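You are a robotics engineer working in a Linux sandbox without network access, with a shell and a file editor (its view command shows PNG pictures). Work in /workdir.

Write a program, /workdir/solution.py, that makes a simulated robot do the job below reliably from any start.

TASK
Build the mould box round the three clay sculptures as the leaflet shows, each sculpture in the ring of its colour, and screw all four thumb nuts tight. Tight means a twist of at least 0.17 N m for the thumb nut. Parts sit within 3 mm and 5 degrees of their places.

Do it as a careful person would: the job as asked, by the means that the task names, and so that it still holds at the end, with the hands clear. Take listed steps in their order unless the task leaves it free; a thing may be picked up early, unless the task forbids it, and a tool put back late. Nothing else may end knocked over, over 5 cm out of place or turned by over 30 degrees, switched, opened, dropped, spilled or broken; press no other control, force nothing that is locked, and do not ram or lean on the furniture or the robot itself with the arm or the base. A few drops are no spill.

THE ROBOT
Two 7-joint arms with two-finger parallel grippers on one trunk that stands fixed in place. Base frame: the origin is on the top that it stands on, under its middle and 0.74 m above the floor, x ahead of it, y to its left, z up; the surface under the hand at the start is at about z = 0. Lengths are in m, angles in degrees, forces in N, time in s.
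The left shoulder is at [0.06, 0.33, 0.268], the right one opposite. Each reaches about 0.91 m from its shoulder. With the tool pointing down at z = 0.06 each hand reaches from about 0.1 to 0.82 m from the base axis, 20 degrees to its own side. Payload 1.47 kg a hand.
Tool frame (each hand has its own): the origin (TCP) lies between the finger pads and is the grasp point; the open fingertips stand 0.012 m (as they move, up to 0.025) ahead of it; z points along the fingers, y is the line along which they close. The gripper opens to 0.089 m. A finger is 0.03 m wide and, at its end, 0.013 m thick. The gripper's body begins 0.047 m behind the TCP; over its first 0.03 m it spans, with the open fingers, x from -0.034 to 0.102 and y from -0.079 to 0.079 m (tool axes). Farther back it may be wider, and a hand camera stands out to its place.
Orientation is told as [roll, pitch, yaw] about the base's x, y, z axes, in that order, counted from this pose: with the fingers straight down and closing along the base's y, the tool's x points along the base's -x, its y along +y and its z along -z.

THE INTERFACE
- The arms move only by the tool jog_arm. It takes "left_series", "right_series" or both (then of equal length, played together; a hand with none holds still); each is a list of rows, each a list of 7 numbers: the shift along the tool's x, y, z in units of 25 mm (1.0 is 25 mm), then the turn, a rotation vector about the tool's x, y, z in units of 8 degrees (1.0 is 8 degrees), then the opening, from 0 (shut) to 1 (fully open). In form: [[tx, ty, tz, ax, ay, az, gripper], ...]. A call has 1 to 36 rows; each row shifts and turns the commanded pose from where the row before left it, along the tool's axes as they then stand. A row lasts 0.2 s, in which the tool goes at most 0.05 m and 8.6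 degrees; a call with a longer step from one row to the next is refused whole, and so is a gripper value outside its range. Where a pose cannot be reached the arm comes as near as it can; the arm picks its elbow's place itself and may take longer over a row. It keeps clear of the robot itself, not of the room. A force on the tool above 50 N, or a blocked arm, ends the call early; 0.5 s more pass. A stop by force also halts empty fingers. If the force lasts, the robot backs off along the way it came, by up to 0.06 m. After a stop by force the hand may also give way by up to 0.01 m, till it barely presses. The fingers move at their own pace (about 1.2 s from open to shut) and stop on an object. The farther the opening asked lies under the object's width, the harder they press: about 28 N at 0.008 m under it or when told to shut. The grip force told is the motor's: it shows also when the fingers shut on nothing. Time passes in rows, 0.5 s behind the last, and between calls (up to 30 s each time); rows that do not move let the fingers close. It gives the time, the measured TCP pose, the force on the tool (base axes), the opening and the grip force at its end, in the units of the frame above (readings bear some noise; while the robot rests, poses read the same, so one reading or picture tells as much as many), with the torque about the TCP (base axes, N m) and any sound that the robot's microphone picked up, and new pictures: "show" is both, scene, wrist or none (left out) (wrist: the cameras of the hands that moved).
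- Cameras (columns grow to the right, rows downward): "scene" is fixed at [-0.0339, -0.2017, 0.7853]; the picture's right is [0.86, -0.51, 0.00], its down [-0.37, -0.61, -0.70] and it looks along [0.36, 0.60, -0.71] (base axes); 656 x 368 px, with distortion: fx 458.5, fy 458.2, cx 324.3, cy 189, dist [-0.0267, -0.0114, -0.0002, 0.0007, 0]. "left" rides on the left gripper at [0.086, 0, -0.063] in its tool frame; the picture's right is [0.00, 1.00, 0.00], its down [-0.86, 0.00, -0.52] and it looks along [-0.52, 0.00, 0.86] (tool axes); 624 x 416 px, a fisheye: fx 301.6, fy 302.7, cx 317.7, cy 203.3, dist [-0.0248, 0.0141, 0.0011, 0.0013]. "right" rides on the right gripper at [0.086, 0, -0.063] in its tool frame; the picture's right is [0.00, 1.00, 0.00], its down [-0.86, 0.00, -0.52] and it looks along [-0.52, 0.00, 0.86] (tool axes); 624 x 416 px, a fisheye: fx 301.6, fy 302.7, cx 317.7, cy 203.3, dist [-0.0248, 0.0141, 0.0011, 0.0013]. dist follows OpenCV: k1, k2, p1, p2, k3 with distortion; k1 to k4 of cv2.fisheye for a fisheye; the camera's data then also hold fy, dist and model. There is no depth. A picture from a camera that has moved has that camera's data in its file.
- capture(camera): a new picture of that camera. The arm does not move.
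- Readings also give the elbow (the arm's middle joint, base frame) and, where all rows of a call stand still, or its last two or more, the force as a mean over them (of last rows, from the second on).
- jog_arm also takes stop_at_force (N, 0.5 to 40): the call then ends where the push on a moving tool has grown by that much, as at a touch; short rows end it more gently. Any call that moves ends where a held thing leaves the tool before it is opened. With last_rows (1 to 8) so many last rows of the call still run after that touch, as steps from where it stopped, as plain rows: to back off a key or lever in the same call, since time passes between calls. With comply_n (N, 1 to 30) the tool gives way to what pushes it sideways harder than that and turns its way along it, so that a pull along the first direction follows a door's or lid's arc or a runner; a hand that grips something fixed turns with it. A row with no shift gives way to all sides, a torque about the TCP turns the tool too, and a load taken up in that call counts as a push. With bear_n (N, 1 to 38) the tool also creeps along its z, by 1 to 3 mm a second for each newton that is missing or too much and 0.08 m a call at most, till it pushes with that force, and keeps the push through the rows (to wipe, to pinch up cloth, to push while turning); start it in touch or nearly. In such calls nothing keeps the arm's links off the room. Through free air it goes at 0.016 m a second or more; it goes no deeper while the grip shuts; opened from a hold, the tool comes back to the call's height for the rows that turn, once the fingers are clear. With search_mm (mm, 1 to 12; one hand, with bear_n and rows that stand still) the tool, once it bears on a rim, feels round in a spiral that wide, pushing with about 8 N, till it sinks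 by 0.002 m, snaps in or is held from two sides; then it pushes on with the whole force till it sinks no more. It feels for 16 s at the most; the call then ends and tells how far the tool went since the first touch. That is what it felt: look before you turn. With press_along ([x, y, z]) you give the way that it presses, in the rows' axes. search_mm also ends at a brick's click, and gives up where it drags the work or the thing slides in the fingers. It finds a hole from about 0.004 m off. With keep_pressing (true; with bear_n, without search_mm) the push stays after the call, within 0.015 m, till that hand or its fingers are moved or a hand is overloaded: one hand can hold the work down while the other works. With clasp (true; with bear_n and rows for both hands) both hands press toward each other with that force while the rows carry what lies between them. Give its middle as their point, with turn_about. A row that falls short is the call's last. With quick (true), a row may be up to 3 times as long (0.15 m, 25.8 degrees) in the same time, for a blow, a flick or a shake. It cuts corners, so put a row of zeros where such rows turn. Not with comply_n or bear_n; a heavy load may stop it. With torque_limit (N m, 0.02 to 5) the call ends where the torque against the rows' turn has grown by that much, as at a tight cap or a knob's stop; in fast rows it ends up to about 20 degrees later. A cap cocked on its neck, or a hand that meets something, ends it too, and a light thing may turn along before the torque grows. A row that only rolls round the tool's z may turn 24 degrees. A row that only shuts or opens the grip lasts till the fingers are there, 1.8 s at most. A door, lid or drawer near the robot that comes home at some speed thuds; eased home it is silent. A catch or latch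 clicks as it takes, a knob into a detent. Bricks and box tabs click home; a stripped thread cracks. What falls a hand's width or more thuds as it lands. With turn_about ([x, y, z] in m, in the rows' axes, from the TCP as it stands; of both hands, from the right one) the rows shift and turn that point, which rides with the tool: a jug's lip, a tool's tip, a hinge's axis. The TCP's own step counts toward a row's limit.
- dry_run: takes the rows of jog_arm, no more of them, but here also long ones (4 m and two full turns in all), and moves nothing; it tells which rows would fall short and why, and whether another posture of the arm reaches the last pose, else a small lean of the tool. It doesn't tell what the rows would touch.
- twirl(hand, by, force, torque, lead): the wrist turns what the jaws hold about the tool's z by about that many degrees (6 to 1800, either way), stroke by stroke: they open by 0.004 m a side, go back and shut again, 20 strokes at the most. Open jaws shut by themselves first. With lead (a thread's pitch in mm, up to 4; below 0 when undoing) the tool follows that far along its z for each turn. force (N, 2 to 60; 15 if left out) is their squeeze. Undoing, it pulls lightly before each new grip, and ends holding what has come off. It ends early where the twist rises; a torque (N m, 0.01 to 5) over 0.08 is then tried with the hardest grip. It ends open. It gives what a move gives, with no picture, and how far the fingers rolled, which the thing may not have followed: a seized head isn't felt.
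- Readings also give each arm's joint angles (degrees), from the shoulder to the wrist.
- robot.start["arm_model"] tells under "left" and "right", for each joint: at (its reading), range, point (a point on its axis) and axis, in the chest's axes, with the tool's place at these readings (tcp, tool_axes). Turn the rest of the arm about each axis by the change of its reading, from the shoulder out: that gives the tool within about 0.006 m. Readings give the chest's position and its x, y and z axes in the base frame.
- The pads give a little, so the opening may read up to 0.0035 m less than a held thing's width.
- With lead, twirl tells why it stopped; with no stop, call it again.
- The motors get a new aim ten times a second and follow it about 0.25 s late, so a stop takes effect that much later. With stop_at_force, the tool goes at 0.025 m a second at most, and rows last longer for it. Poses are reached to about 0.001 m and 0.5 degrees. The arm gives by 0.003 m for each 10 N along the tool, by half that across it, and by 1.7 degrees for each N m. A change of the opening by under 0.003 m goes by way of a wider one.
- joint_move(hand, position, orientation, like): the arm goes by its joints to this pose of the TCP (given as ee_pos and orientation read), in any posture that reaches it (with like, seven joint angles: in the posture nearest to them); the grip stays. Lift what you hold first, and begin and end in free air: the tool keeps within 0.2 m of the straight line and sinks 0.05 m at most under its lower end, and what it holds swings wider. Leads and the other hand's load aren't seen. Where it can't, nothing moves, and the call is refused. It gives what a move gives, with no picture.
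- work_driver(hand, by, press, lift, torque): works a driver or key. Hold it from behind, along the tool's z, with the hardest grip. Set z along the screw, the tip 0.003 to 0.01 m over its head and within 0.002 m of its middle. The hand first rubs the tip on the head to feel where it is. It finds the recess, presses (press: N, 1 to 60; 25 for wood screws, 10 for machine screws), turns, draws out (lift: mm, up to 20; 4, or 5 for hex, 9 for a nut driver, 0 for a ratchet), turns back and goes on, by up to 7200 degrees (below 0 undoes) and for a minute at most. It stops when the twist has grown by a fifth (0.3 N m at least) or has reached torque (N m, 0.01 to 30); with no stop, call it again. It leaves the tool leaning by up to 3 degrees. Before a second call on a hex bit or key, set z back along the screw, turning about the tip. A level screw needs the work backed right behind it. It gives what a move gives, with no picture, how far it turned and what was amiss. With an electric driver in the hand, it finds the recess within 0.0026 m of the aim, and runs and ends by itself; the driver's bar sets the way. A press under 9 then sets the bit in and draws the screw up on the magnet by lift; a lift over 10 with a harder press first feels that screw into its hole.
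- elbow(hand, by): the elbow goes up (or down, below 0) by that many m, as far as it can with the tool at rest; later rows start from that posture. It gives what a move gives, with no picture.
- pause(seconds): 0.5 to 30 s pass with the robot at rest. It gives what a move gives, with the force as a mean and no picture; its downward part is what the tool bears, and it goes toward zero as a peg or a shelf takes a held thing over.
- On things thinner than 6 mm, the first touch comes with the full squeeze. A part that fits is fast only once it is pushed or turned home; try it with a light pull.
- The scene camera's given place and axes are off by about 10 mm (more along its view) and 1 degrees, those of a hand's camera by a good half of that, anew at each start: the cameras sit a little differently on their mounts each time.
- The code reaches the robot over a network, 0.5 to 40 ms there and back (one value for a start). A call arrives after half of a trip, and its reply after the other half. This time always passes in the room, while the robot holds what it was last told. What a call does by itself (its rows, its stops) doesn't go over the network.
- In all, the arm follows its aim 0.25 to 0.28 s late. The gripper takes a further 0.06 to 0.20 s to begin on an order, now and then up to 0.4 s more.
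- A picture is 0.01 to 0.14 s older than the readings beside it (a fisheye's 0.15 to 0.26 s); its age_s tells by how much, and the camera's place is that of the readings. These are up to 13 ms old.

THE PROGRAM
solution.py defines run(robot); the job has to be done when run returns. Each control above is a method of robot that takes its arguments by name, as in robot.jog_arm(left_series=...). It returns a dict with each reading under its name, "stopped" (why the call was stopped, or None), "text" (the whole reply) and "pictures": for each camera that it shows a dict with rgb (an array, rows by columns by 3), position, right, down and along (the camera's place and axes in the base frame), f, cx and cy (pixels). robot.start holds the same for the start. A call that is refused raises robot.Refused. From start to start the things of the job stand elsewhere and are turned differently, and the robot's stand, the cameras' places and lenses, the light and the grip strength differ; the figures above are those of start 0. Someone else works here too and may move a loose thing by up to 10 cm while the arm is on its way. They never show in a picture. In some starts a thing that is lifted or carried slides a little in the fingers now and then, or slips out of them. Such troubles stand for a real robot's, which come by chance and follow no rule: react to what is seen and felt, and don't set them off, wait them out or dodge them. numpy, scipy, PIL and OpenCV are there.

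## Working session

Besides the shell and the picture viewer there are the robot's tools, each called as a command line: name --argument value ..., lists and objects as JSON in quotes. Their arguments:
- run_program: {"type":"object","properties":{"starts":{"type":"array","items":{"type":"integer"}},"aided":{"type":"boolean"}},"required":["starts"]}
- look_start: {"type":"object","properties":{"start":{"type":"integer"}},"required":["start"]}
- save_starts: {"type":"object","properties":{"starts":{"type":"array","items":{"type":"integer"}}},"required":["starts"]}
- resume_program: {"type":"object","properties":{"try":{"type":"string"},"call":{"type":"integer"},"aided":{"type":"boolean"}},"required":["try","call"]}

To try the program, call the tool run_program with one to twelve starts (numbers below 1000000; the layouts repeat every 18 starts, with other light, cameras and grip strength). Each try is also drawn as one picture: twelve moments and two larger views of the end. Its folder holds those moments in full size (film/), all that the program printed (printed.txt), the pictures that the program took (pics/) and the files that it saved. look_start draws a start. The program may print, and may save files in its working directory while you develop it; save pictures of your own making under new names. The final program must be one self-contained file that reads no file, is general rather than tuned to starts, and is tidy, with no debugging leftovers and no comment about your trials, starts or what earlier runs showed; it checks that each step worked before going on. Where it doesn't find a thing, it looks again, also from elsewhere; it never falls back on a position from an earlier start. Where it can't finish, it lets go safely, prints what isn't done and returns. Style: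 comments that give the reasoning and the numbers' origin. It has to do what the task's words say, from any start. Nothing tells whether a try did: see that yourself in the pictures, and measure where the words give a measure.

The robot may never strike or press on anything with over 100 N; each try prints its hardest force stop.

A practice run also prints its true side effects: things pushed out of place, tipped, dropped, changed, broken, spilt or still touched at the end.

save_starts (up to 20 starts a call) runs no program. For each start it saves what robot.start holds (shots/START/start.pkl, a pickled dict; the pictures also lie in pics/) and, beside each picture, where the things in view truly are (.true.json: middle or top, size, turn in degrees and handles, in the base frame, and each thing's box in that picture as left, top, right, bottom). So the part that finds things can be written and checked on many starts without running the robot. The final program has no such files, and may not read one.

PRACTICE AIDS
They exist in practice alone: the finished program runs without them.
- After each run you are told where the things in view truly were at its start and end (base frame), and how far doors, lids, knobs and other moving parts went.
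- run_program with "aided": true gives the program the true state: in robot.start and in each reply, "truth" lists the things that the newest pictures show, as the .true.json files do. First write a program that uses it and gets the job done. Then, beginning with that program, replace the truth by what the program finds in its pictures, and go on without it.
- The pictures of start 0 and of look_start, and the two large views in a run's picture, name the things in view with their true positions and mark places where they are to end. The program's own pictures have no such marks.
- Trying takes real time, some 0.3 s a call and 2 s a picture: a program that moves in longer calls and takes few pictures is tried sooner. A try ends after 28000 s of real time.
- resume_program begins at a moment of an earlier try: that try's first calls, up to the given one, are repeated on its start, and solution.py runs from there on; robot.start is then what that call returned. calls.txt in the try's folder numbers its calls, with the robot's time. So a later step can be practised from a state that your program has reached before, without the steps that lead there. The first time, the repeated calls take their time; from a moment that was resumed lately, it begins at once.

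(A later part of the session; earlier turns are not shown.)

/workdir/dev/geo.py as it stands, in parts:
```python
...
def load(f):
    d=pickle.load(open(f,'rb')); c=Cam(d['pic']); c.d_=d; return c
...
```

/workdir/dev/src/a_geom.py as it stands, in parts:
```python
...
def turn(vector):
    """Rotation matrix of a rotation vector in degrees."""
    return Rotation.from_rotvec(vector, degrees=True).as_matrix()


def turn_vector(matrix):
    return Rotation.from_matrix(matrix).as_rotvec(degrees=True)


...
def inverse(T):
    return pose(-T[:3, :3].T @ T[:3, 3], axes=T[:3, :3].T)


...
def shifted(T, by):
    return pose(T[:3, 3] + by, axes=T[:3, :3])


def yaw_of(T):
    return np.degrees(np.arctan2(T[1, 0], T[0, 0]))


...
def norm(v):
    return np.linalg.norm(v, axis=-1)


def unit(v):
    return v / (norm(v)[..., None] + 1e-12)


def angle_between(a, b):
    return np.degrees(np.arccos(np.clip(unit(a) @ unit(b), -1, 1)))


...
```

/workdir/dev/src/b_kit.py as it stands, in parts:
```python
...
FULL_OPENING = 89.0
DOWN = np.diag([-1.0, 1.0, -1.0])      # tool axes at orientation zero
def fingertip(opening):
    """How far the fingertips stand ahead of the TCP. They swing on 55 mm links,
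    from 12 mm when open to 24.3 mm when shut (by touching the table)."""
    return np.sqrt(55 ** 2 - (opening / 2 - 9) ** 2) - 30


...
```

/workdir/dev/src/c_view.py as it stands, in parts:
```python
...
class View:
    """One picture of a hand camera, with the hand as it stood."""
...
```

View /workdir/start0/pics/000_scene.png

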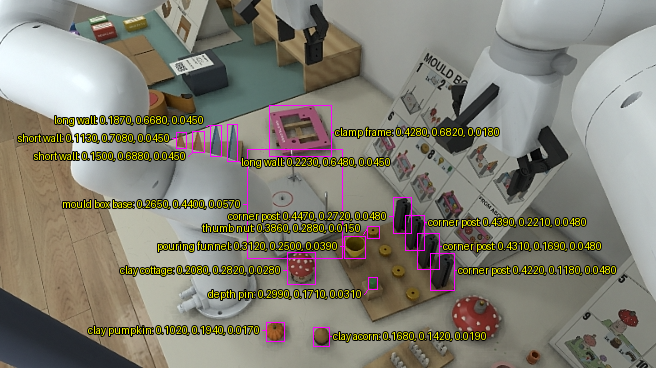

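```bash
cd /workdir; python3 -c "
import pickle,json
s=pickle.load(open('shots/1/start.pkl','rb'))
print(s.keys())
for t in s['truth']: print(t)
print(json.dumps(s['arm_model'])[:2500])
"; ls runs/008_start1; head -c 1500 runs/008_start1/calls.txt; cat runs/008_start1/log.txt | head -20
```

```text
dict_keys(['stopped', 'text', 'clock', 'left_ee_pos', 'left_orientation', 'left_ft_force', 'left_wrist_torque', 'left_gripper_width', 'left_gripper_force', 'left_joint angles', 'left_elbow', 'right_ee_pos', 'right_orientation', 'right_ft_force', 'right_wrist_torque', 'right_gripper_width', 'right_gripper_force', 'right_joint angles', 'right_elbow', 'chest position', 'chest axes', 'pictures', 'arm_model'])
calls.txt
film
film.png
frA.pkl
frB.pkl
frC.pkl
funA.pkl
funB.pkl
gx1.pkl
gx2.pkl
gy0.pkl
gy1.pkl
gy2.pkl
gy3.pkl
log.txt
nutA.pkl
pegA.pkl
pegB.pkl
pics
postA.pkl
postB.pkl
printed.txt
rodA.pkl
rodB.pkl
scA.pkl
side0.pkl
solution.py
wA.pkl
wB.pkl
wC.pkl
1 3.1 s jog_arm
2 5.7 s jog_arm
3 7.2 s jog_arm
4 8.7 s jog_arm
5 9.9 s jog_arm
6 12.9 s jog_arm
7 14.8 s jog_arm
8 16.7 s jog_arm
9 17.5 s jog_arm
10 19.0 s jog_arm
11 20.8 s jog_arm
12 20.8 s capture
13 21.9 s jog_arm
14 23.7 s jog_arm
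15 25.4 s jog_arm
16 25.4 s capture
17 26.4 s jog_arm
18 28.5 s jog_arm
19 31.2 s jog_arm
20 31.2 s capture
21 32.4 s jog_arm
22 33.5 s jog_arm
23 35.5 s jog_arm
24 35.5 s capture
25 36.7 s jog_arm
26 38.2 s jog_arm
27 40.2 s jog_arm
28 40.2 s capture
29 41.4 s jog_arm
30 43.1 s jog_arm
31 45.0 s jog_arm
32 45.0 s capture
33 46.3 s jog_arm
34 48.0 s jog_arm
35 49.9 s jog_arm
36 50.0 s capture
37 51.2 s jog_arm
38 52.5 s jog_arm
39 54.5 s jog_arm
40 54.5 s capture
41 55.6 s jog_arm
42 58.0 s jog_arm
43 59.9 s jog_arm
44 59.9 s capture
45 61.1 s jog_arm
46 62.4 s jog_arm
47 64.2 s jog_arm
48 64.2 s capture
49 65.1 s jog_arm
50 68.1 s jog_arm
51 70.0 s jog_arm
52 70.0 s capture
53 71.2 s jog_arm
54 74.1 s jog_arm
55 76.1 s jog_arm
56 76.1 s capture
57 77.4 s jog_arm
58 81.8 s jog_arm
59 83.5 s jog_arm
60 83.5 s capture
61 84.5 s jog_arm
62 86.4 s jog_arm
63 88.1 s jog_arm
64 88.2 s capture
65 89.1 s jog_arm
66 92.1 s jog_arm
67 93.8 s jog_arm
68 93.8 s capture
69 94.8 s jog_arm
70 96.5 s jog_arm
71 98.2 s jog_arm
72 98.2 s capture
73 100.8 s jog_arm
74 104.1 s jog_arm
75 106.7 s jog_arm
76 109.0 s jog_arm
77 111.4 s jog_arm
78 111.4 s capture
79 111.4 s capture
80 113.2 s jog_arm
81 113.2 s capture
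82 116.5 s jog_arm
83 116.6 s capture
84 117.9 STOP stopped in row 12 (left hand): the force on the tool changed by as much as was asked; the commanded pose now lies on the row's line, as far along as the tool got
go err [ 0.7  0.6 10.5] [-0.1 -0.2  0.1] p [386.1 426.7  38.5] o [0.2, -0.1, -99.9] F [0.3 0.3 0.3] T [ 0.02 -0.04  0.04] w 0.0 q [-41  -1  24 156   1  25  62]
grip 1 0.0888 0.1 [-0.06 -0.05  0.11]
go err [-0.6 -3.3 -0.5] [ 0.1  0.3 -0.1] p [381.6 329.9 148.2] o [-0.3, -15.0, -100.0] F [ 0.2 -0.  -0.4] T [ 0.   -0.01 -0.03] w 0.0888 q [-29 -20  20 149  24  58  55]
go err [1.5 2.9 1.8] [ 0.1 -0.3 -0.2] p [353.7 471.1 221.8] o [0.3, -9.8, -100.3] F [ 0.8 -0.3 -0.5] T [0.02 0.01 0.01] w 0.0888 q [-39 -23   8 139  11  70  43]
go err [ 1.1 -2.3 -2.5] [0.1 0.5 0.2] p [410.1 239.1 217.5] o [-0.5, 15.1, -89.9] F [ 0.9  0.6 -0.3] T [ 0.    0.02 -0.01] w 0.0888 q [-42 -32  58 135  12  68  95]
go err [0.6 2.8 1.4] [-0.2 -0.3 -0.2] p [409.6 244.2 221.4] o [-0.2, 14.9, -90.0] F [ 0.  -1.  -0.2] T [-0.03  0.02  0.  ] w 0.0888 q [-41 -32  56 135  12  68  95]
go err [-2.9 -1.3 -0.5] [ 0.2 -0.1  0.2] p [419.5 260.3 219.5] o [0.2, 0.1, -44.8] F [ 0.6 -0.3 -0.2] T [-0.03  0.01  0.02] w 0.0888 q [-49 -34  52 136  28  68 122]
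go err [1.  3.6 0.8] [ 0.  -0.  -0.3] p [280.  221.6 120.9] o [0.0, -10.0, -90.3] F [ 0.4 -0.2 -0.3] T [ 0.01  0.   -0.01] w 0.0888 q [-14 -50  37 169  44  60  77]
go err [ 1.2 -3.2  1. ] [-0.1  0.1  0.1] p [267.9 191.7 139.5] o [0.0, 14.9, -149.9] F [ 0.1 -0.1 -0.4] T [-0.01  0.01 -0.02] w 0.0888 q [  6 -58  45 170  29  55  50]
go err [-0.8  3.3 -3.2] [-0.2  0.1  0.3] p [455.2 652.4 216.8] o [-0.1, 19.8, -89.7] F [-0.8  0.1  0.5] T [ 0.01 -0.01 -0.01] w 0.0888 q [-41   1   8 121 -23  49  71]
go err [-1.3 -4.4 -1.3] [ 0.  -0.3 -0.2] p [454.7 644.7 218.7] o [0.2, 19.8, -89.8] F [-0.7 -1.   0.3] T [-0.02  0.06  0.02] w 0.0888 q [-39   0   6 122 -22  49  71]
go err [0.1 3.3 0.7] [ 0.1 -0.  -0.1] p [460.7 675.9 220.7] o [-0.1, 10.1, -150.1] F [ 0.5 -0.1 -0.5] T [-0.02  0.   -0.01] w 0.0888 q [-51   5  10 115   1  50 -12]
go err [-2.1 -2.6  0.8] [0.1 0.3 0.2] p [347.9 247.4 200.8] o [-0.1, -0.3, -179.8] F [-0.2 -0.3 -0.1] T [0.02 0.01 0.  ] w 0.0888 q [-13 -36  26 150  17  64   1]
b p [350.   26.3 347.2] o [0.1, -49.8, 90.0] F [ 0.4 -0.1 -0.4] T [0.06 0.   0.01] w 0.0885 q [ 139 -101  -54  135  -75   73 -175]
grip 0.3 0.0271 0.0 [-0.04  0.23  0.13]
go err [2.6 1.7 0.3] [-0.1 -0.1 -0.1] p [350.5 249.1 201.1] o [0.1, -0.1, -90.1] F [-0.1 -0.1  0.2] T [-0.01 -0.02 -0.01] w 0.0271 q [-34 -45  43 149  31  70  78]
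grip 0.7 0.062 0.1 [ 0.3  -0.07 -0.01]
grip 1 0.0887 0.2 [ 0.03  0.02 -0.01]
grip 0 0.0002 22.1 [ 0.01 -0.17 -0.21]Traceback (most recent call last):
  File "<string>", line 5, in <module>
    for t in s['truth']: print(t)
             ~^^^^^^^^^
KeyError: 'truth'
```

```bash
cd /workdir; ls shots/1 shots/1/pics; python3 -c "
import pickle,json
s=pickle.load(open('shots/1/start.pkl','rb'))
print(json.dumps(s['arm_model']['left']))
d=pickle.load(open('runs/008_start1/scA.pkl','rb'))
for t in d['truth']: print(t)
"; cat shots/1/pics/000_scene.true.json | head -c 1800
```

```text
shots/1:
pics
start.pkl

shots/1/pics:
000_left.json
000_left.png
000_left.true.json
000_right.json
000_right.png
000_right.true.json
000_scene.json
000_scene.png
000_scene.true.json
{"at": [-74.43, -15.27, 2.42, 115.84, 0.65, 79.41, 107.79], "range": [[-175.0, 175.0], [-116.0, 118.0], [-175.0, 175.0], [-3.0, 181.0], [-175.0, 175.0], [-95.0, 178.0], [-175.0, 175.0]], "point": [[0.06, 0.33, 0.0], [0.06, 0.33, 0.0], [0.0393, 0.2557, 0.2827], [0.055, 0.3038, 0.2965], [0.163, 0.6377, 0.3098], [0.163, 0.6377, 0.3098], [0.1863, 0.7101, 0.2128]], "axis": [[0.0, 0.0, -1.0], [-0.9633, 0.2685, 0.0], [0.0707, 0.2536, -0.9647], [-0.9515, 0.3074, 0.0111], [-0.3003, -0.936, 0.1837], [-0.9522, 0.3055, 0.0], [0.0, -0.0001, 1.0]], "slides": [false, false, false, false, false, false, false], "tcp": [0.1863, 0.7101, 0.063], "tool_axes": [[-1.0, -0.0001, 0.0], [-0.0001, 1.0, 0.0001], [0.0, 0.0001, -1.0]]}
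{'name': 'mould box base', 'centre': [0.346, 0.433, 0.057], 'size': [0.206, 0.154, 0.114], 'yaw': -100.0, 'tilt': 0, 'foot_top_z': [0.0, 0.114]}
{'name': 'clay cottage', 'centre': [0.192, 0.29, 0.028], 'size': [0.053, 0.053, 0.056], 'yaw': -89.0, 'tilt': 0, 'foot_top_z': [0.0, 0.057]}
{'name': 'clay pumpkin', 'centre': [0.108, 0.209, 0.017], 'size': [0.034, 0.032, 0.033], 'yaw': -60.0, 'tilt': 0, 'foot_top_z': [0.0, 0.033]}
{'name': 'clay acorn', 'centre': [0.198, 0.166, 0.019], 'size': [0.028, 0.027, 0.037], 'yaw': -79.0, 'tilt': 0, 'foot_top_z': [0.0, 0.037]}
{'name': 'corner post', 'centre': [0.409, 0.275, 0.048], 'size': [0.022, 0.022, 0.08], 'yaw': -90.0, 'tilt': 0, 'foot_top_z': [0.008, 0.088]}
{'name': 'corner post', 'centre': [0.409, 0.223, 0.048], 'size': [0.022, 0.022, 0.08], 'yaw': -90.0, 'tilt': 0, 'foot_top_z': [0.008, 0.088]}
{'name': 'corner post', 'centre': [0.409, 0.171, 0.048], 'size': [0.022, 0.022, 0.08], 'yaw': -90.0, 'tilt': 0, 'foot_top_z': [0.008, 0.088]}
{'name': 'corner post', 'centre': [0.409, 0.119, 0.048], 'size': [0.022, 0.022, 0.08], 'yaw': -90.0, 'tilt': 0, 'foot_top_z': [0.008, 0.088]}
{'name': 'short wall', 'centre': [0.17, 0.707, 0.045], 'size': [0.091, 0.005, 0.08], 'yaw': -100.0, 'tilt': 0, 'foot_top_z': [0.005, 0.085]}
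{'name': 'short wall', 'centre': [0.212, 0.699, 0.045], 'size': [0.091, 0.005, 0.08], 'yaw': -100.0, 'tilt': 0, 'foot_top_z': [0.005, 0.085]}
{'name': 'long wall', 'centre': [0.253, 0.692, 0.045], 'size': [0.143, 0.005, 0.08], 'yaw': -100.0, 'tilt': 0, 'foot_top_z': [0.005, 0.085]}
{'name': 'long wall', 'centre': [0.294, 0.685, 0.045], 'size': [0.143, 0.005, 0.08], 'yaw': -100.0, 'tilt': 0, 'foot_top_z': [0.005, 0.085]}
{'name': 'clamp frame', 'centre': [0.456, 0.67, 0.018], 'size': [0.18, 0.128, 0.008], 'yaw': -78.0, 'tilt': 0, 'foot_top_z': [0.014, 0.022]}
{'name': 'pouring funnel', 'centre': [0.279, 0.232, 0.039], 'size': [0.04, 0.04, 0.054], 'yaw': -90.0, 'tilt': 0, 'foot_top_z': [0.012, 0.066]}
{'name': 'depth pin', 'centre': [0.279, 0.152, 0.031], 'size': [0.016, 0.016, 0.038], 'yaw': -90.0, 'tilt': 0, 'foot_top_z': [0.012, 0.05]}
{'name': 'thumb nut', 'centre': [0.346, 0.281, 0.015], 'size': [0.025, 0.024, 0.014], 'yaw': -90.0, 'tilt': 0, 'foot_top_z': [0.008, 0.022]}
{"time_s": 0.0, "things": [{"name": "mould box base", "centre": [0.346, 0.433, 0.057], "size": [0.206, 0.154, 0.114], "yaw": -100.0, "tilt": 0, "foot_top_z": [0.0, 0.114], "box": [204, 147, 297, 246]}, {"name": "clay cottage", "centre": [0.192, 0.29, 0.028], "size": [0.053, 0.053, 0.056], "yaw": -89.0, "tilt": 0, "foot_top_z": [0.0, 0.057], "box": [317, 155, 339, 181]}, {"name": "clay pumpkin", "centre": [0.108, 0.209, 0.017], "size": [0.034, 0.032, 0.033], "yaw": -60.0, "tilt": 0, "foot_top_z": [0.0, 0.033], "box": [355, 149, 363, 162]}, {"name": "clay acorn", "centre": [0.198, 0.166, 0.019], "size": [0.028, 0.027, 0.037], "yaw": -79.0, "tilt": 0, "foot_top_z": [0.0, 0.037], "box": [324, 140, 334, 152]}, {"name": "corner post", "centre": [0.409, 0.275, 0.048], "size": [0.022, 0.022, 0.08], "yaw": -90.0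, "tilt": 0, "foot_top_z": [0.008, 0.088], "box": [236, 137, 249, 169]}, {"name": "corner post", "centre": [0.409, 0.223, 0.048], "size": [0.022, 0.022, 0.08], "yaw": -90.0, "tilt": 0, "foot_top_z": [0.008, 0.088], "box": [241, 127, 253, 158]}, {"name": "corner post", "centre": [0.409, 0.171, 0.048], "size": [0.022, 0.022, 0.08], "yaw": -90.0, "tilt": 0, "foot_top_z": [0.008, 0.088], "box": [245, 117, 258, 147]}, {"name": "corner post", "centre": [0.409, 0.119, 0.048], "size": [0.022, 0.022, 0.08], "yaw": -90.0, "tilt": 0, "foot_top_z": [0.008, 0.088], "box": [249, 109, 261, 137]}, {"name": "short wall", "centre": [0.17, 0.707, 0.045], "size": [0.091, 0.005, 0.08], "yaw": -100.0, "tilt": 0, "foot_top_z": [0.005, 0.085], "box": [312, 265, 329, 332]}, {"name": "short wall", "centre": [0.212, 0.699, 0.045], "size": [0.091, 0.005, 0.08], "yaw": -100.0, "tilt": 0, "foot_top_z": [0.005, 0.085], "box": [287, 260, 307, 326]}, {"name": "long wall", "centre": [0.253, 0.692, 0.045],
```

```bash
cd /workdir/dev; cat > src/d_hand.py <<'EOF'


# ---------------------------------------------------------------- moving a hand

ROW_SHIFT, ROW_TURN = 45.0, 8.3      # just under what one row may do
MOST_ROWS = 36


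class Setback(Exception):
    """A step did not work; the message says what was seen or felt."""


def hand_pose(place, yaw, lean=(0, 0, 0)):
    """Tool pose with the fingers down, then leant by a rotation vector."""
    return pose(place, axes=turn(lean) @ turn(yaw * Z) @ DOWN)


def yaw_and_lean(T):
    """The reverse of hand_pose."""
    axis = np.cross(-Z, T[:3, 2])
    lean = unit(axis) * angle_between(-Z, T[:3, 2])
    return yaw_of(turn(-lean) @ T[:3, :3] @ DOWN), lean


def straight(start, end, step=ROW_SHIFT):
    """Poses, one per row, on the straight way from start to end."""
    shift, spin = end[:3, 3] - start[:3, 3], turn_vector(end[:3, :3] @ start[:3, :3].T)
    n = int(np.ceil(max(norm(shift) / step, norm(spin) / ROW_TURN, 1)))
    return [pose(start[:3, 3] + shift * i / n, axes=turn(spin * i / n) @ start[:3, :3])
            for i in range(1, n + 1)]


class Hand:
    """One arm. Rows are steps from the commanded pose, so `aim` keeps track of it."""

    def __init__(self, robot, side, readings):
        self.robot, self.side, self.readings = robot, side, readings
        chest = np.array(readings["chest position"])
        self.shoulder = 1000 * (chest + readings["arm_model"][side]["point"][0])
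        self.aim, self.asked = self.pose, self.opening
        self.mount = np.eye(4)

    def read(self, name):
        return np.array(self.readings[f"{self.side}_{name}"], float)

    @property
    def pose(self):
        axes = Rotation.from_euler("xyz", self.read("orientation"), degrees=True).as_matrix()
        return pose(1000 * self.read("ee_pos"), axes=axes @ DOWN)

    @property
    def opening(self):
        return 1000 * float(self.read("gripper_width"))

    @property
    def force(self):
        return self.read("mean force" if f"{self.side}_mean force" in self.readings else "ft_force")

    def note(self, reply):
        """Keeps a reply's readings, which are those of both hands."""
        for side in ("left", "right"):
            self.readings.pop(f"{side}_mean force", None)
        self.readings.update(reply)
        return reply

    def rows(self, path, start):
        rows = []
        for T in path:
            step, start = inverse(start) @ T, T
            rows.append([*(step[:3, 3] / 25).tolist(), *(turn_vector(step[:3, :3]) / 8).tolist(),
                         float(np.clip(self.asked / FULL_OPENING, 0, 1))])
        return rows

    def follow(self, path, still=0, **options):
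        """Runs through the poses, then rests for `still` rows. Returns why it
        was stopped, or None."""
        path = path + [path[-1]] * still
        for i in range(0, len(path), MOST_ROWS):
            part = path[i:i + MOST_ROWS]
            series = {f"{self.side}_series": self.rows(part, self.aim)}
            stopped = self.note(self.robot.jog_arm(**series, **options))["stopped"]
            self.aim = part[-1]
            if stopped or options.keys() - {"stop_at_force"}:
                self.aim = self.pose
            if stopped:
                return stopped
        return None

    def move(self, T, step=ROW_SHIFT, still=0, **options):
        return self.follow(straight(self.aim, T, step), still, **options)

    def polar(self, T):
        """Radius, azimuth, height and wrist turn about this arm's shoulder, and
        the lean. The wrist's stop is at turn 0, with the camera toward the
        shoulder, so the turn is counted from -360 to 0."""
        x, y = T[:2, 3] - self.shoulder[:2]
        azimuth = np.degrees(np.arctan2(y, x))
        yaw, lean = yaw_and_lean(T)
        return np.array([np.hypot(x, y), azimuth, T[2, 3], (yaw - azimuth) % 360 - 360, *lean])

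    def from_polar(self, p):
        place = self.shoulder * (1, 1, 0) + turn(p[1] * Z) @ (p[0], 0, p[2])
        return hand_pose(place, p[1] + p[3], p[4:])

    def arc(self, start, end):
        """Poses that swing round the shoulder and never cross the wrist's stop."""
        a, b = self.polar(start), self.polar(end)
        change = b - a
        length = norm([change[0], np.radians(change[1]) * max(a[0], b[0]), change[2]])
        angle = np.hypot(change[1] + change[3], norm(change[4:]))
        n = int(np.ceil(max(length / ROW_SHIFT, angle / ROW_TURN, 1)))
        return [self.from_polar(a + change * i / n) for i in range(1, n + 1)]

    def way_to(self, T, height, start):
        """Up to at least `height`, round the shoulder, and down to T."""
        first, last = (shifted(P, max(height - P[2, 3], 0) * Z) for P in (start, T))
        path = straight(start, first) if first[2, 3] > start[2, 3] + 1 else []
        path += self.arc(first, last)
        return path + (straight(last, T) if last[2, 3] > T[2, 3] + 1 else [])

    def travel(self, T, height, still=0):
        return self.follow(self.way_to(T, height, self.aim), still)

    def settle(self, T, within=0.35, tries=4):
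        """Joint friction leaves the tool up to 1 mm off its aim; this trims that away."""
        for _ in range(tries):
            miss = T[:3, 3] - self.pose[:3, 3]
            tilt = angle_between(T[:3, 2], self.pose[:3, 2])
            if norm(miss[:2]) < within and abs(miss[2]) < 1.5 and tilt < 0.4:
                break
            self.aim = self.pose
            self.move(T, still=1)
        self.aim = T

    def set_grip(self, opening):
        self.asked = opening
        return self.follow([self.aim])

    def look(self):
        picture = self.robot.capture(camera=self.side)["pictures"][self.side]
        return View(picture, self.mount, self.pose, self.opening)
EOF
cat > devlib.py <<'EOF'


import pickle as _pk, time as _time
np.set_printoptions(suppress=True, precision=2, linewidth=220)
_log = open('log.txt', 'w')
def log(*a): print(*a, file=_log, flush=True)
class Spy:
    """dev only: logs every call"""
    def __init__(s, robot, n=0): s.r = robot; s.start = robot.start; s.Refused = robot.Refused; s.n = n; s.truth = None
    def __getattr__(s, name):
        f = getattr(s.r, name)
        def call(**k):
            r = f(**k); s.n += 1
            if r.get('truth') is not None: s.truth = r['truth']
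            side = k.get('hand') or ('left' if 'left_series' in k else 'right' if 'right_series' in k else None)
            o = {a: (len(b) if a.endswith('series') else b) for a, b in k.items()}
            if name == 'capture': log(f'  #{s.n} capture {k["camera"]}')
            elif name == 'dry_run': log(f'  #{s.n} dry {o}', r['text'][:300].replace('\n', ' | '))
            else:
                side = side or s.side
                s.side = side
                g = lambda key: np.array(r[side + '_' + key])
                log(f'  #{s.n} {r["clock"]:.0f}s {name[:5]} {o} p{(g("ee_pos")*1000).round(1)} o{g("orientation")} F{np.array(r.get(side+"_mean force", g("ft_force"))).round(1)} T{g("wrist_torque")} w{g("gripper_width")*1000:.1f} g{g("gripper_force")}',
                    ('STOP ' + r['stopped']) if r['stopped'] else '',
                    {a: b for a, b in r.items() if a not in ('stopped', 'text', 'clock', 'pictures', 'truth', 'chest position', 'chest axes') and a.split('_', 1)[-1] not in ('ee_pos', 'orientation', 'ft_force', 'wrist_torque', 'gripper_width', 'gripper_force', 'joint angles', 'elbow', 'mean force')} or '')
            return r
        return call
def snap(hand, name):
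    r = hand.robot.capture(camera=hand.side)
    _pk.dump(dict(pic=r['pictures'][hand.side], truth=r.get('truth'), p=hand.pose[:3, 3] / 1000, R=hand.pose[:3, :3], w=hand.opening / 1000), open(name + '.pkl', 'wb'))
    return r.get('truth')
def tr(truth, name, k=0):
    t = [t for t in truth if t['name'] == name][k]
    return np.array([*t['centre'][:2], t['foot_top_z'][0]]) * 1000, t['yaw']
def show_truth(truth, *names):
    for t in truth or []:
        if not names or t['name'] in names: log('    truth', t['name'], t['centre'], t['yaw'], t['tilt'], t['foot_top_z'])
EOF
cat > mk.sh <<'EOF'
#!/bin/bash
# mk.sh exp.py : experiment build
cd /workdir/dev; cat src/a_geom.py src/b_kit.py src/c_view.py src/d_hand.py devlib.py $1 > ../solution.py; python3 -m py_compile ../solution.py
EOF
chmod +x mk.sh
cat > e2.py <<'EOF'
def run(robot):
    robot = Spy(robot); rd = dict(robot.start)
    L, R = Hand(robot, 'left', rd), Hand(robot, 'right', rd)
    tru = robot.start['truth']
    B = pose((346.69, 432.71, 0), -99.93)
    R.travel(hand_pose((400, -350, 350), -120), 300)
    for k, (rod, extra, err) in enumerate([((-78, -52), 0, (0, 0, 0)), ((78, -52), 90, (1.2, 0, 0)), ((78, 52), 180, (0, 2.2, 0)), ((-78, 52), -90, (3.0, 0, 0))]):
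        p, y = tr(tru, 'corner post', k)
        best = None
        for g in range(4):
            G = hand_pose(p + (0, 0, 80 - 28 + fingertip(22)), y + 90 * g)
            goal = B @ pose((*rod, 14), extra)
            P = goal @ inverse(pose(p, y)) @ G
            cost = abs(L.polar(G)[3] + 180) + abs(L.polar(P)[3] + 180) + (500 if G[0, 0] > 0.7 else 0)
            if best is None or cost < best[0]: best = (cost, G, P)
        _, G, P = best
        log('post', k, L.polar(G), L.polar(P))
        L.asked = 36
        L.travel(shifted(G, 40 * Z), 215, still=2)
        L.move(G, step=10, stop_at_force=6, still=1); L.settle(G)
        L.set_grip(0); held = inverse(L.pose) @ pose(p, y)
        L.move(shifted(G, 20 * Z), step=5, still=3)
        P = goal @ inverse(held)
        A = shifted(P, np.array(err) + 104 * Z)
        L.travel(A, 215, still=3); snap(L, f'post{k}'); L.settle(A)
        st = L.move(shifted(A, -20 * Z), step=2, stop_at_force=4, still=2)
        if st:
            L.follow([L.aim], still=2, bear_n=10, search_mm=5); log(rd['text'])
        st = L.move(shifted(L.aim, (P[2, 3] - 3 - L.aim[2, 3]) * Z), step=5, stop_at_force=8, still=2)
        log('depth miss', L.pose[:3, 3] - P[:3, 3])
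        L.set_grip(36); L.move(shifted(L.aim, 90 * Z), still=2)
        show_truth(snap(L, f'done{k}'), 'corner post', 'mould box base')
EOF
./mk.sh e2.py
```

```text
(no output)
```

run_program --starts '[1]' --aided true

```text
start 1: the program ran to its end; ended at 129 s after 74 calls; force stops 0; side effects: none; picture: runs/009_start1/film.png
truly, at the start (base frame, m): mould box base middle [0.346, 0.433, 0.057], turned -100.0 degrees; clay cottage middle [0.192, 0.29, 0.028], turned -89.0 degrees; clay pumpkin middle [0.108, 0.209, 0.017], turned -60.0 degrees; clay acorn middle [0.198, 0.166, 0.019], turned -79.0 degrees; corner post middle [0.409, 0.275, 0.048], turned -90.0 degrees; corner post middle [0.409, 0.223, 0.048], turned -90.0 degrees; corner post middle [0.409, 0.171, 0.048], turned -90.0 degrees; corner post middle [0.409, 0.119, 0.048], turned -90.0 degrees; short wall middle [0.17, 0.707, 0.045], turned -100.0 degrees; short wall middle [0.212, 0.699, 0.045], turned -100.0 degrees; long wall middle [0.253, 0.692, 0.045], turned -100.0 degrees; long wall middle [0.294, 0.685, 0.045], turned -100.0 degrees; clamp frame middle [0.456, 0.67, 0.018], turned -78.0 degrees; pouring funnel middle [0.279, 0.232, 0.039], turned -90.0 degrees; depth pin middle [0.279, 0.152, 0.031], turned -90.0 degrees; thumb nut middle [0.346, 0.281, 0.015], turned -90.0 degrees
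truly, at the end (base frame, m): mould box base middle [0.347, 0.432, 0.057], turned -99.0 degrees; clay cottage middle [0.192, 0.29, 0.028], turned -89.0 degrees; clay pumpkin middle [0.108, 0.209, 0.017], turned -60.0 degrees; clay acorn middle [0.198, 0.166, 0.019], turned -79.0 degrees; corner post middle [0.309, 0.518, 0.054], turned -99.0 degrees; corner post middle [0.283, 0.364, 0.054], turned -10.0 degrees; corner post middle [0.365, 0.185, 0.019], turned -115.0 degrees; corner post middle [0.411, 0.501, 0.054], turned 168.0 degrees; short wall middle [0.17, 0.707, 0.045], turned -100.0 degrees; short wall middle [0.212, 0.699, 0.045], turned -100.0 degrees; long wall middle [0.253, 0.692, 0.045], turned -100.0 degrees; long wall middle [0.294, 0.685, 0.045], turned -100.0 degrees; clamp frame middle [0.456, 0.67, 0.018], turned -78.0 degrees; pouring funnel middle [0.278, 0.232, 0.039], turned -90.0 degrees; depth pin middle [0.279, 0.152, 0.031], turned -90.0 degrees; thumb nut middle [0.345, 0.281, 0.015], turned -90.0 degrees
```

```bash
cd /workdir; cut -c1-330 runs/009_start1/log.txt | grep -v "truth"
```

```text
  #1 4s jog_a {'right_series': 15} p[ 399.8 -348.7  349.9] o[   0.     0.3 -120.1] F[-0.6  0.3  0.3] T[ 0.02 -0.04  0.01] w88.5 g0.1  {"right joints allow a turn about the tool's z of": [310.0, -190.0]}
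post 0 [353.44  -8.99  84.96 -81.01   0.    -0.     0.  ] [ 312.2    37.1    90.96 -137.03    0.     -0.      0.  ]
  #2 8s jog_a {'left_series': 18} p[407.8 275.3 125.9] o[ -0.1  -0.1 -89.9] F[ 0.2 -0.3 -0.8] T[ 0.01 -0.04  0.02] w36.2 g0.1  {"left joints allow a turn about the tool's z of": [270.0, -120.0]}
  #3 10s jog_a {'left_series': 6, 'stop_at_force': 6} p[409.1 275.4  85.6] o[ -0.1  -0.1 -89.9] F[ 0.6 -0.3 -0.2] T[ 0.01  0.   -0.01] w36.2 g0.1  {"left joints allow a turn about the tool's z of": [270.0, -120.0]}
  #4 11s jog_a {'left_series': 2} p[409.  275.1  84.7] o[ -0.1  -0.1 -89.9] F[-0.1  1.5 -1. ] T[ 0.   -0.02 -0.04] w36.2 g0.1  {"left joints allow a turn about the tool's z of": [270.0, -120.0]}
  #5 12s jog_a {'left_series': 1} p[409.  275.2  84.7] o[ -0.1  -0.1 -89.9] F[ 0.  -0.2 -0.2] T[ 0.03 -0.02 -0.03] w22.3 g28.0  {"left joints allow a turn about the tool's z of": [270.0, -120.0]}
  #6 14s jog_a {'left_series': 7} p[409.5 275.  105. ] o[ -0.1  -0.1 -89.9] F[-0.   0.1 -0.6] T[-0.01 -0.04 -0.01] w22.3 g28.3  {"left joints allow a turn about the tool's z of": [270.0, -120.0]}
  #7 18s jog_a {'left_series': 14} p[310.  519.9 194.5] o[  0.    0.2 -99.9] F[ 0.3  0.4 -0.7] T[ 0.02  0.01 -0.01] w22.3 g27.8  {"left joints allow a turn about the tool's z of": [280.0, -190.0]}
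  #8 capture left
  #9 19s jog_a {'left_series': 2} p[308.4 518.2 195.5] o[  0.2  -0.3 -99.9] F[ 0.2  0.7 -0.6] T[-0.01  0.    0.02] w22.3 g27.7  {"left joints allow a turn about the tool's z of": [280.0, -190.0]}
  #10 20s jog_a {'left_series': 2} p[308.8 518.6 193.9] o[ -0.6   0.  -99.9] F[ 0.5  0.  -0.4] T[ 0.01 -0.02  0.01] w22.3 g28.4  {"left joints allow a turn about the tool's z of": [280.0, -190.0]}
  #11 21s jog_a {'left_series': 2} p[308.5 518.4 194.9] o[  0.1  -0.3 -99.9] F[0.2 0.6 0.3] T[0.03 0.   0.  ] w22.3 g28.1  {"left joints allow a turn about the tool's z of": [280.0, -190.0]}
  #12 22s jog_a {'left_series': 2} p[308.7 518.3 194.5] o[  0.    0.2 -99.4] F[-0.7  0.5 -0.8] T[-0.02 -0.03 -0.01] w22.3 g28.0  {"left joints allow a turn about the tool's z of": [280.0, -190.0]}
  #13 24s jog_a {'left_series': 12, 'stop_at_force': 4} p[309.1 517.9 175.7] o[ -0.1   0.2 -99.4] F[-0.5  0.4 -0.4] T[ 0.05  0.04 -0.04] w22.3 g28.1  {"left joints allow a turn about the tool's z of": [270.0, -190.0]}
  #14 29s jog_a {'left_series': 20, 'stop_at_force': 8} p[309.1 518.9  90.5] o[  0.    0.1 -99.4] F[-2.  -1.   5.9] T[-0.1   0.04 -0.06] w22.3 g27.9  {"left joints allow a turn about the tool's z of": [260.0, -180.0]}
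depth miss [ 0.15  0.19 -0.2 ]
  #15 31s jog_a {'left_series': 1} p[309.  518.8  90.5] o[ -0.1   0.1 -99.4] F[-0.   0.  -0.1] T[0.01 0.01 0.02] w36.4 g0.1  {"left joints allow a turn about the tool's z of": [260.0, -180.0]}
  #16 32s jog_a {'left_series': 4} p[309.5 518.6 179. ] o[  0.    0.2 -99.4] F[-0.5 -0.5  0.6] T[ 0.   -0.01 -0.03] w36.4 g0.1  {"left joints allow a turn about the tool's z of": [270.0, -190.0]}
  #17 capture left
post 1 [ 365.19  -17.07   84.96 -252.93    0.     -0.      0.  ] [ 224.8     8.87   90.96 -198.8     0.     -0.      0.  ]
  #18 38s jog_a {'left_series': 27} p[412.4 223.8 125.4] o[ 0.1 -0.3 90.4] F[ 0.5  0.2 -0.4] T[0.   0.01 0.01] w36.4 g0.0  {"left joints allow a turn about the tool's z of": [100.0, -290.0]}
  #19 40s jog_a {'left_series': 6, 'stop_at_force': 6} p[410.8 223.1  84. ] o[ 0.1 -0.3 90.4] F[0.5 0.3 0.4] T[ 0.01  0.03 -0.02] w36.1 g0.1  {"left joints allow a turn about the tool's z of": [100.0, -250.0]}
  #20 41s jog_a {'left_series': 2} p[409.4 223.4  85.5] o[ 0.1  0.2 89.9] F[-0.2 -0.1  0.3] T[ 0.   -0.03  0.  ] w36.6 g0.0  {"left joints allow a turn about the tool's z of": [100.0, -250.0]}
  #21 42s jog_a {'left_series': 2} p[409.3 222.   85.4] o[-0.4  0.1 89.9] F[ 0.1 -0.2 -1.3] T[-0.01 -0.02 -0.01] w36.6 g0.1  {"left joints allow a turn about the tool's z of": [100.0, -250.0]}
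  #22 43s jog_a {'left_series': 2} p[408.4 223.4  85. ] o[ 0.1 -0.3 89.9] F[ 0.3 -0.3  0. ] T[0.03 0.03 0.01] w36.6 g0.1  {"left joints allow a turn about the tool's z of": [100.0, -250.0]}
  #23 44s jog_a {'left_series': 2} p[409.6 223.2  85.2] o[ 0.1  0.2 90.4] F[ 0.1 -0.3  0.5] T[0.01 0.02 0.01] w36.6 g0.0  {"left joints allow a turn about the tool's z of": [100.0, -250.0]}
  #24 45s jog_a {'left_series': 1} p[409.6 223.2  85.2] o[ 0.1  0.2 90.4] F[0.1 0.1 0.2] T[0.03 0.01 0.02] w22.0 g28.5  {"left joints allow a turn about the tool's z of": [100.0, -250.0]}
  #25 47s jog_a {'left_series': 7} p[409.5 223.5 104.9] o[ 0.1  0.2 90.4] F[ 0.2 -0.3 -0.4] T[-0.02 -0.02  0.03] w22.0 g27.6  {"left joints allow a turn about the tool's z of": [100.0, -290.0]}
  #26 51s jog_a {'left_series': 17} p[281.3 365.8 194.9] o[ -0.1   0.4 170.7] F[1.4 1.2 1. ] T[ 0.16 -0.14  0.  ] w22.0 g27.6  {"left joints allow a turn about the tool's z of": [230.0, -190.0]}
  #27 capture left
  #28 52s jog_a {'left_series': 2} p[283.2 365.4 194.1] o[ -0.1  -0.2 170.7] F[-0.8  3.3 -0.6] T[ 0.26  0.08 -0.01] w22.0 g28.0  {"left joints allow a turn about the tool's z of": [230.0, -200.0]}
  #29 53s jog_a {'left_series': 2} p[283.7 365.5 195.4] o[  0.3  -0.2 170.1] F[-2.3  2.4 -1.5] T[0.23 0.16 0.01] w22.0 g27.9  {"left joints allow a turn about the tool's z of": [230.0, -200.0]}
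  #30 54s jog_a {'left_series': 2} p[282.8 365.8 195.8] o[  0.4   0.5 170.6] F[-2.4  1.  -0.5] T[0.14 0.21 0.04] w22.0 g27.6  {"left joints allow a turn about the tool's z of": [230.0, -200.0]}
  #31 55s jog_a {'left_series': 2} p[283.4 365.1 195.6] o[  0.1   0.1 170.6] F[-1.9  2.3 -0.3] T[0.18 0.15 0.02] w22.0 g27.9  {"left joints allow a turn about the tool's z of": [230.0, -200.0]}
  #32 58s jog_a {'left_series': 12, 'stop_at_force': 4} p[283.5 364.9 175.8] o[  0.1   0.  170.6] F[-3.6  0.9  0.7] T[0.05 0.21 0.01] w22.0 g27.6  {"left joints allow a turn about the tool's z of": [220.0, -200.0]}
  #33 62s jog_a {'left_series': 20, 'stop_at_force': 8} p[283.8 364.  110.5] o[  0.3   0.2 170.5] F[-5.5  0.   2.7] T[-0.02  0.03  0.02] w22.0 g27.9 STOP stopped in row 15 (left hand): the force on the tool changed by as much as was asked; the commanded pose now lies on the row's line, as far along as the tool got {"left joints 
depth miss [ 1.88 -1.47 19.3 ]
  #34 64s jog_a {'left_series': 1} p[283.8 364.  110.5] o[  0.2   0.3 170.5] F[-0.2 -0.4  0. ] T[-0.02 -0.03 -0.02] w36.3 g0.1  {"left joints allow a turn about the tool's z of": [210.0, -180.0]}
  #35 65s jog_a {'left_series': 4} p[283.7 366.5 200.5] o[  0.2   0.3 170.6] F[-0.6 -0.2  0.5] T[ 0.03 -0.01 -0.01] w36.3 g0.1  {"left joints allow a turn about the tool's z of": [230.0, -200.0]}
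  #36 capture left
post 2 [ 383.69  -24.51   84.96 -245.49    0.     -0.      0.  ] [ 324.99    2.95   90.96 -102.88    0.     -0.      0.  ]
  #37 69s jog_a {'left_series': 16} p[410.4 172.  126.2] o[-0.1 -0.2 90.1] F[ 0.2  0.3 -0.6] T[ 0.    0.02 -0.03] w36.3 g0.1  {"left joints allow a turn about the tool's z of": [110.0, -280.0]}
  #38 71s jog_a {'left_series': 6, 'stop_at_force': 6} p[410.6 172.5  86. ] o[-0.1 -0.3 90.1] F[-0.3 -0.4 -0.4] T[ 0.03 -0.01  0.01] w36.3 g0.1  {"left joints allow a turn about the tool's z of": [110.0, -240.0]}
  #39 72s jog_a {'left_series': 2} p[409.5 170.8  84.7] o[-0.2  0.3 90.1] F[ 0.  -0.1  0.2] T[-0.01  0.03 -0.02] w36.3 g0.1  {"left joints allow a turn about the tool's z of": [100.0, -240.0]}
  #40 73s jog_a {'left_series': 2} p[408.5 170.5  84.8] o[-0.2 -0.3 89.6] F[ 0.3 -0.3  0.4] T[ 0.02  0.02 -0.02] w36.3 g0.0  {"left joints allow a turn about the tool's z of": [110.0, -240.0]}
  #41 74s jog_a {'left_series': 2} p[408.6 170.7  84.8] o[ 0.3  0.3 90.1] F[-1.1  0.4 -1.1] T[-0.01 -0.02  0.  ] w36.3 g0.0  {"left joints allow a turn about the tool's z of": [100.0, -240.0]}
  #42 75s jog_a {'left_series': 2} p[409.5 171.5  84.6] o[-0.2 -0.2 90.1] F[ 0.2  1.  -0.7] T[-0.04  0.02  0.04] w36.3 g0.1  {"left joints allow a turn about the tool's z of": [110.0, -240.0]}
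  #43 76s jog_a {'left_series': 1} p[409.2 171.6  84.3] o[ 0.  -0.2 90.1] F[-0.4 -0.1 -0.3] T[0.02 0.05 0.04] w22.0 g27.7  {"left joints allow a turn about the tool's z of": [110.0, -240.0]}
  #44 78s jog_a {'left_series': 7} p[409.8 171.1 104.7] o[-0.2 -0.2 90.1] F[-0.4  0.3 -0.3] T[-0.03  0.    0.02] w22.0 g28.1  {"left joints allow a turn about the tool's z of": [110.0, -240.0]}
  #45 80s jog_a {'left_series': 28} p[411.  192.7 214. ] o[ -0.2   0.1 108.4] F[-0.2 -0.3  0.4] T[ 0.02  0.02 -0.02] w0.0 g20.4 STOP stopped in row 7 (left hand): the held thing left the tool; the commanded pose is now the measured one {"left joints allow a turn about the tool's z of": [130.0, -280.0], 'stopped in row 7 (left ha
  #46 capture left
  #47 84s jog_a {'left_series': 20} p[384.3 347.8 194.9] o[   0.    -0.4 -100.2] F[0.4 0.3 0.1] T[ 0.02 -0.05  0.03] w0.0 g20.9  {"left joints allow a turn about the tool's z of": [310.0, -150.0]}
  #48 85s jog_a {'left_series': 2} p[384.4 348.9 194.7] o[ -0.1   0.1 -99.7] F[-0.2 -0.2  0.4] T[-0.03 -0.03 -0.01] w0.0 g20.6  {"left joints allow a turn about the tool's z of": [310.0, -150.0]}
  #49 86s jog_a {'left_series': 2} p[383.5 348.7 194.1] o[  0.1  -0.3 -99.8] F[ 0.2 -0.2 -0.2] T[ 0.   -0.01 -0.02] w0.0 g19.9  {"left joints allow a turn about the tool's z of": [310.0, -150.0]}
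  #50 87s jog_a {'left_series': 2} p[384.7 347.6 193.9] o[  0.   -0.3 -99.8] F[ 0.3 -0.7  0.5] T[-0.01 -0.01  0.01] w0.0 g20.1  {"left joints allow a turn about the tool's z of": [310.0, -150.0]}
  #51 90s jog_a {'left_series': 12, 'stop_at_force': 4} p[384.3 348.3 174. ] o[  0.1  -0.3 -99.8] F[-0.   0.2  0. ] T[-0.03 -0.01  0.  ] w0.0 g20.4  {"left joints allow a turn about the tool's z of": [300.0, -150.0]}
  #52 93s jog_a {'left_series': 20, 'stop_at_force': 8} p[384.9 347.9 138.3] o[  0.   -0.3 -99.8] F[-0.2 -0.5  0.2] T[ 0.03 -0.06  0.06] w0.0 g20.9 STOP stopped in row 10 (left hand): the force on the tool changed by as much as was asked; the commanded pose now lies on the row's line, as far along as the tool got {"left joints a
depth miss [ 0.74  1.55 48.  ]
  #53 94s jog_a {'left_series': 1} p[384.9 347.8 138.3] o[  0.   -0.4 -99.8] F[-0.1  0.1  0.6] T[-0.01  0.01 -0.01] w35.7 g0.0  {"left joints allow a turn about the tool's z of": [300.0, -150.0]}
  #54 95s jog_a {'left_series': 4} p[385.2 347.7 226.3] o[  0.   -0.3 -99.7] F[-0.3 -0.1  0.5] T[ 0.03  0.   -0.02] w35.7 g0.0  {"left joints allow a turn about the tool's z of": [320.0, -160.0]}
  #55 capture left
post 3 [408.02 -31.17  84.96 -58.83   0.    -0.     0.  ] [ 390.58   25.86   90.96 -215.79    0.     -0.      0.  ]
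  #56 98s jog_a {'left_series': 11} p[408.3 120.8 125.5] o[  0.1  -0.2 -90.2] F[ 0.2 -0.3 -0.4] T[-0.01  0.01  0.01] w35.7 g0.0  {"left joints allow a turn about the tool's z of": [290.0, -100.0]}
  #57 100s jog_a {'left_series': 6, 'stop_at_force': 6} p[408.6 119.4  83.8] o[  0.1  -0.1 -90.2] F[ 0.  -0.1  0.2] T[0.01 0.   0.01] w35.7 g0.1  {"left joints allow a turn about the tool's z of": [340.0, -50.0]}
  #58 102s jog_a {'left_series': 2} p[408.7 118.7  84.8] o[  0.    0.1 -89.9] F[-0.3  0.9 -0.8] T[-0.01  0.    0.02] w35.7 g0.0  {"left joints allow a turn about the tool's z of": [340.0, -50.0]}
  #59 102s jog_a {'left_series': 2} p[408.9 119.8  84.8] o[  0.    0.1 -89.9] F[0.1 0.7 0. ] T[-0.01 -0.03  0.01] w35.7 g0.0  {"left joints allow a turn about the tool's z of": [340.0, -50.0]}
  #60 103s jog_a {'left_series': 2} p[408.7 118.8  85.8] o[  0.    0.1 -89.9] F[-0.2 -0.7  0.3] T[0.02 0.   0.01] w35.7 g0.1  {"left joints allow a turn about the tool's z of": [340.0, -50.0]}
  #61 104s jog_a {'left_series': 2} p[409.6 117.8  84.7] o[  0.    0.1 -89.9] F[-0.3  0.2  0.7] T[-0.03  0.03  0.01] w35.7 g0.1  {"left joints allow a turn about the tool's z of": [340.0, -50.0]}
  #62 105s jog_a {'left_series': 1} p[409.6 117.8  84.7] o[  0.    0.1 -90.4] F[-0.1  0.   0. ] T[0.01 0.02 0.  ] w22.1 g28.1  {"left joints allow a turn about the tool's z of": [340.0, -50.0]}
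  #63 107s jog_a {'left_series': 7} p[409.4 117.7 105.1] o[  0.    0.1 -90.4] F[-0.1  0.3 -0.4] T[ 0.02  0.   -0.03] w22.1 g27.9  {"left joints allow a turn about the tool's z of": [290.0, -100.0]}
  #64 112s jog_a {'left_series': 20} p[412.9 499.4 191.8] o[  0.3   0.  169.5] F[-0.1  0.  -0.7] T[ 0.   -0.02 -0.03] w22.1 g27.8  {"left joints allow a turn about the tool's z of": [140.0, -220.0]}
  #65 capture left
  #66 113s jog_a {'left_series': 2} p[414.5 500.2 195.5] o[ -0.2  -0.1 169.5] F[ 0.2 -0.4 -1. ] T[-0.01 -0.01  0.03] w22.1 g27.6  {"left joints allow a turn about the tool's z of": [140.0, -220.0]}
  #67 114s jog_a {'left_series': 2} p[412.8 500.3 195. ] o[  0.2   0.5 170. ] F[ 0.3  0.4 -0.6] T[ 0.02 -0.02  0.  ] w22.1 g27.8  {"left joints allow a turn about the tool's z of": [140.0, -220.0]}
  #68 115s jog_a {'left_series': 2} p[413.  500.1 194.8] o[ -0.2  -0.1 169.5] F[ 0.4  0.  -0.5] T[-0.04  0.01 -0.04] w22.1 g28.0  {"left joints allow a turn about the tool's z of": [140.0, -220.0]}
  #69 116s jog_a {'left_series': 12, 'stop_at_force': 4} p[413.7 501.  189.5] o[ -0.1  -0.1 169.5] F[-0.5  0.   0.4] T[-0.04  0.02  0.02] w22.1 g27.7 STOP stopped in row 5 (left hand): the force on the tool changed by as much as was asked; the commanded pose now lies on the row's line, as far along as the tool got {"left joints 
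  #70 125s jog_a {'left_series': 3, 'bear_n': 10, 'search_mm': 5} p[411.9 499.4 168.4] o[ -1.3   1.5 169.5] F[-1.2 -0.8  6.3] T[-0.01 -0.13  0.01] w22.1 g27.7 STOP stopped in row 3 (left hand): it sank and bears again, or is held from two sides; the commanded pose is now the measured one {"left joints allow a turn about the tool
clock: 125.0
left_ee_pos: [0.4119, 0.4994, 0.1684]
left_orientation: [-1.3, 1.5, 169.5]
left_ft_force: [-0.2, -0.4, -0.2]
left_mean force: [-1.21, -0.78, 6.26]
left_wrist_torque: [-0.01, -0.13, 0.01]
left_gripper_width: 0.0221
left_gripper_force: 27.7
left_joint angles: [-31.8, -12.1, 6.0, 140.6, 1.5, 49.5, -37.3]
left_elbow: [0.0542, 0.319, 0.5643]
right_ee_pos: [0.3998, -0.3487, 0.3498]
right_orientation: [0.0, 0.2, -119.9]
right_ft_force: [-0.3, -0.1, -0.3]
right_mean force: [-0.03, 0.01, 0.04]
right_wrist_torque: [-0.01, 0.02, 0.02]
right_gripper_width: 0.0885
right_gripper_force: 0.1
right_joint angles: [3.5, -26.8, -5.1, 122.4, -2.1, 84.2, -61.0]
right_elbow: [-0.0262, -0.3403, 0.5515]
left joints allow a turn about the tool's z of: [140.0, -220.0]
the left tool went since the first touch: [-0.0022, -0.0018, -0.0213]
chest position: [-0.0001, 0.0002, 0.2679]
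chest axes: [[1.0, 0.0, 0.0], [0.0, 1.0, 0.0], [0.0, 0.0, 1.0]]
stopped in row 3 (left hand): it sank and bears again, or is held from two sides; the commanded pose is now the measured one
  #71 126s jog_a {'left_series': 19, 'stop_at_force': 8} p[411.9 499.4 166.9] o[ -1.3   1.5 169.5] F[-1.3  0.5 -1.7] T[-0.04 -0.13 -0.01] w22.1 g28.1 STOP stopped in row 3 (left hand): the force on the tool changed by as much as was asked; the commanded pose now lies on the row's line, as far along as the tool got {"left joints 
depth miss [ 1.82 -0.79 76.2 ]
  #72 127s jog_a {'left_series': 1} p[411.8 499.5 168.4] o[ -1.2   1.2 169.5] F[-0.5  0.2 -0.8] T[-0.01  0.02 -0.02] w36.4 g0.1  {"left joints allow a turn about the tool's z of": [140.0, -220.0]}
  #73 129s jog_a {'left_series': 4} p[412.9 498.8 258.4] o[ -1.2   1.2 169.5] F[-0.4 -0.1  0.6] T[0.   0.02 0.  ] w36.4 g0.1  {"left joints allow a turn about the tool's z of": [140.0, -260.0]}
  #74 capture left
```

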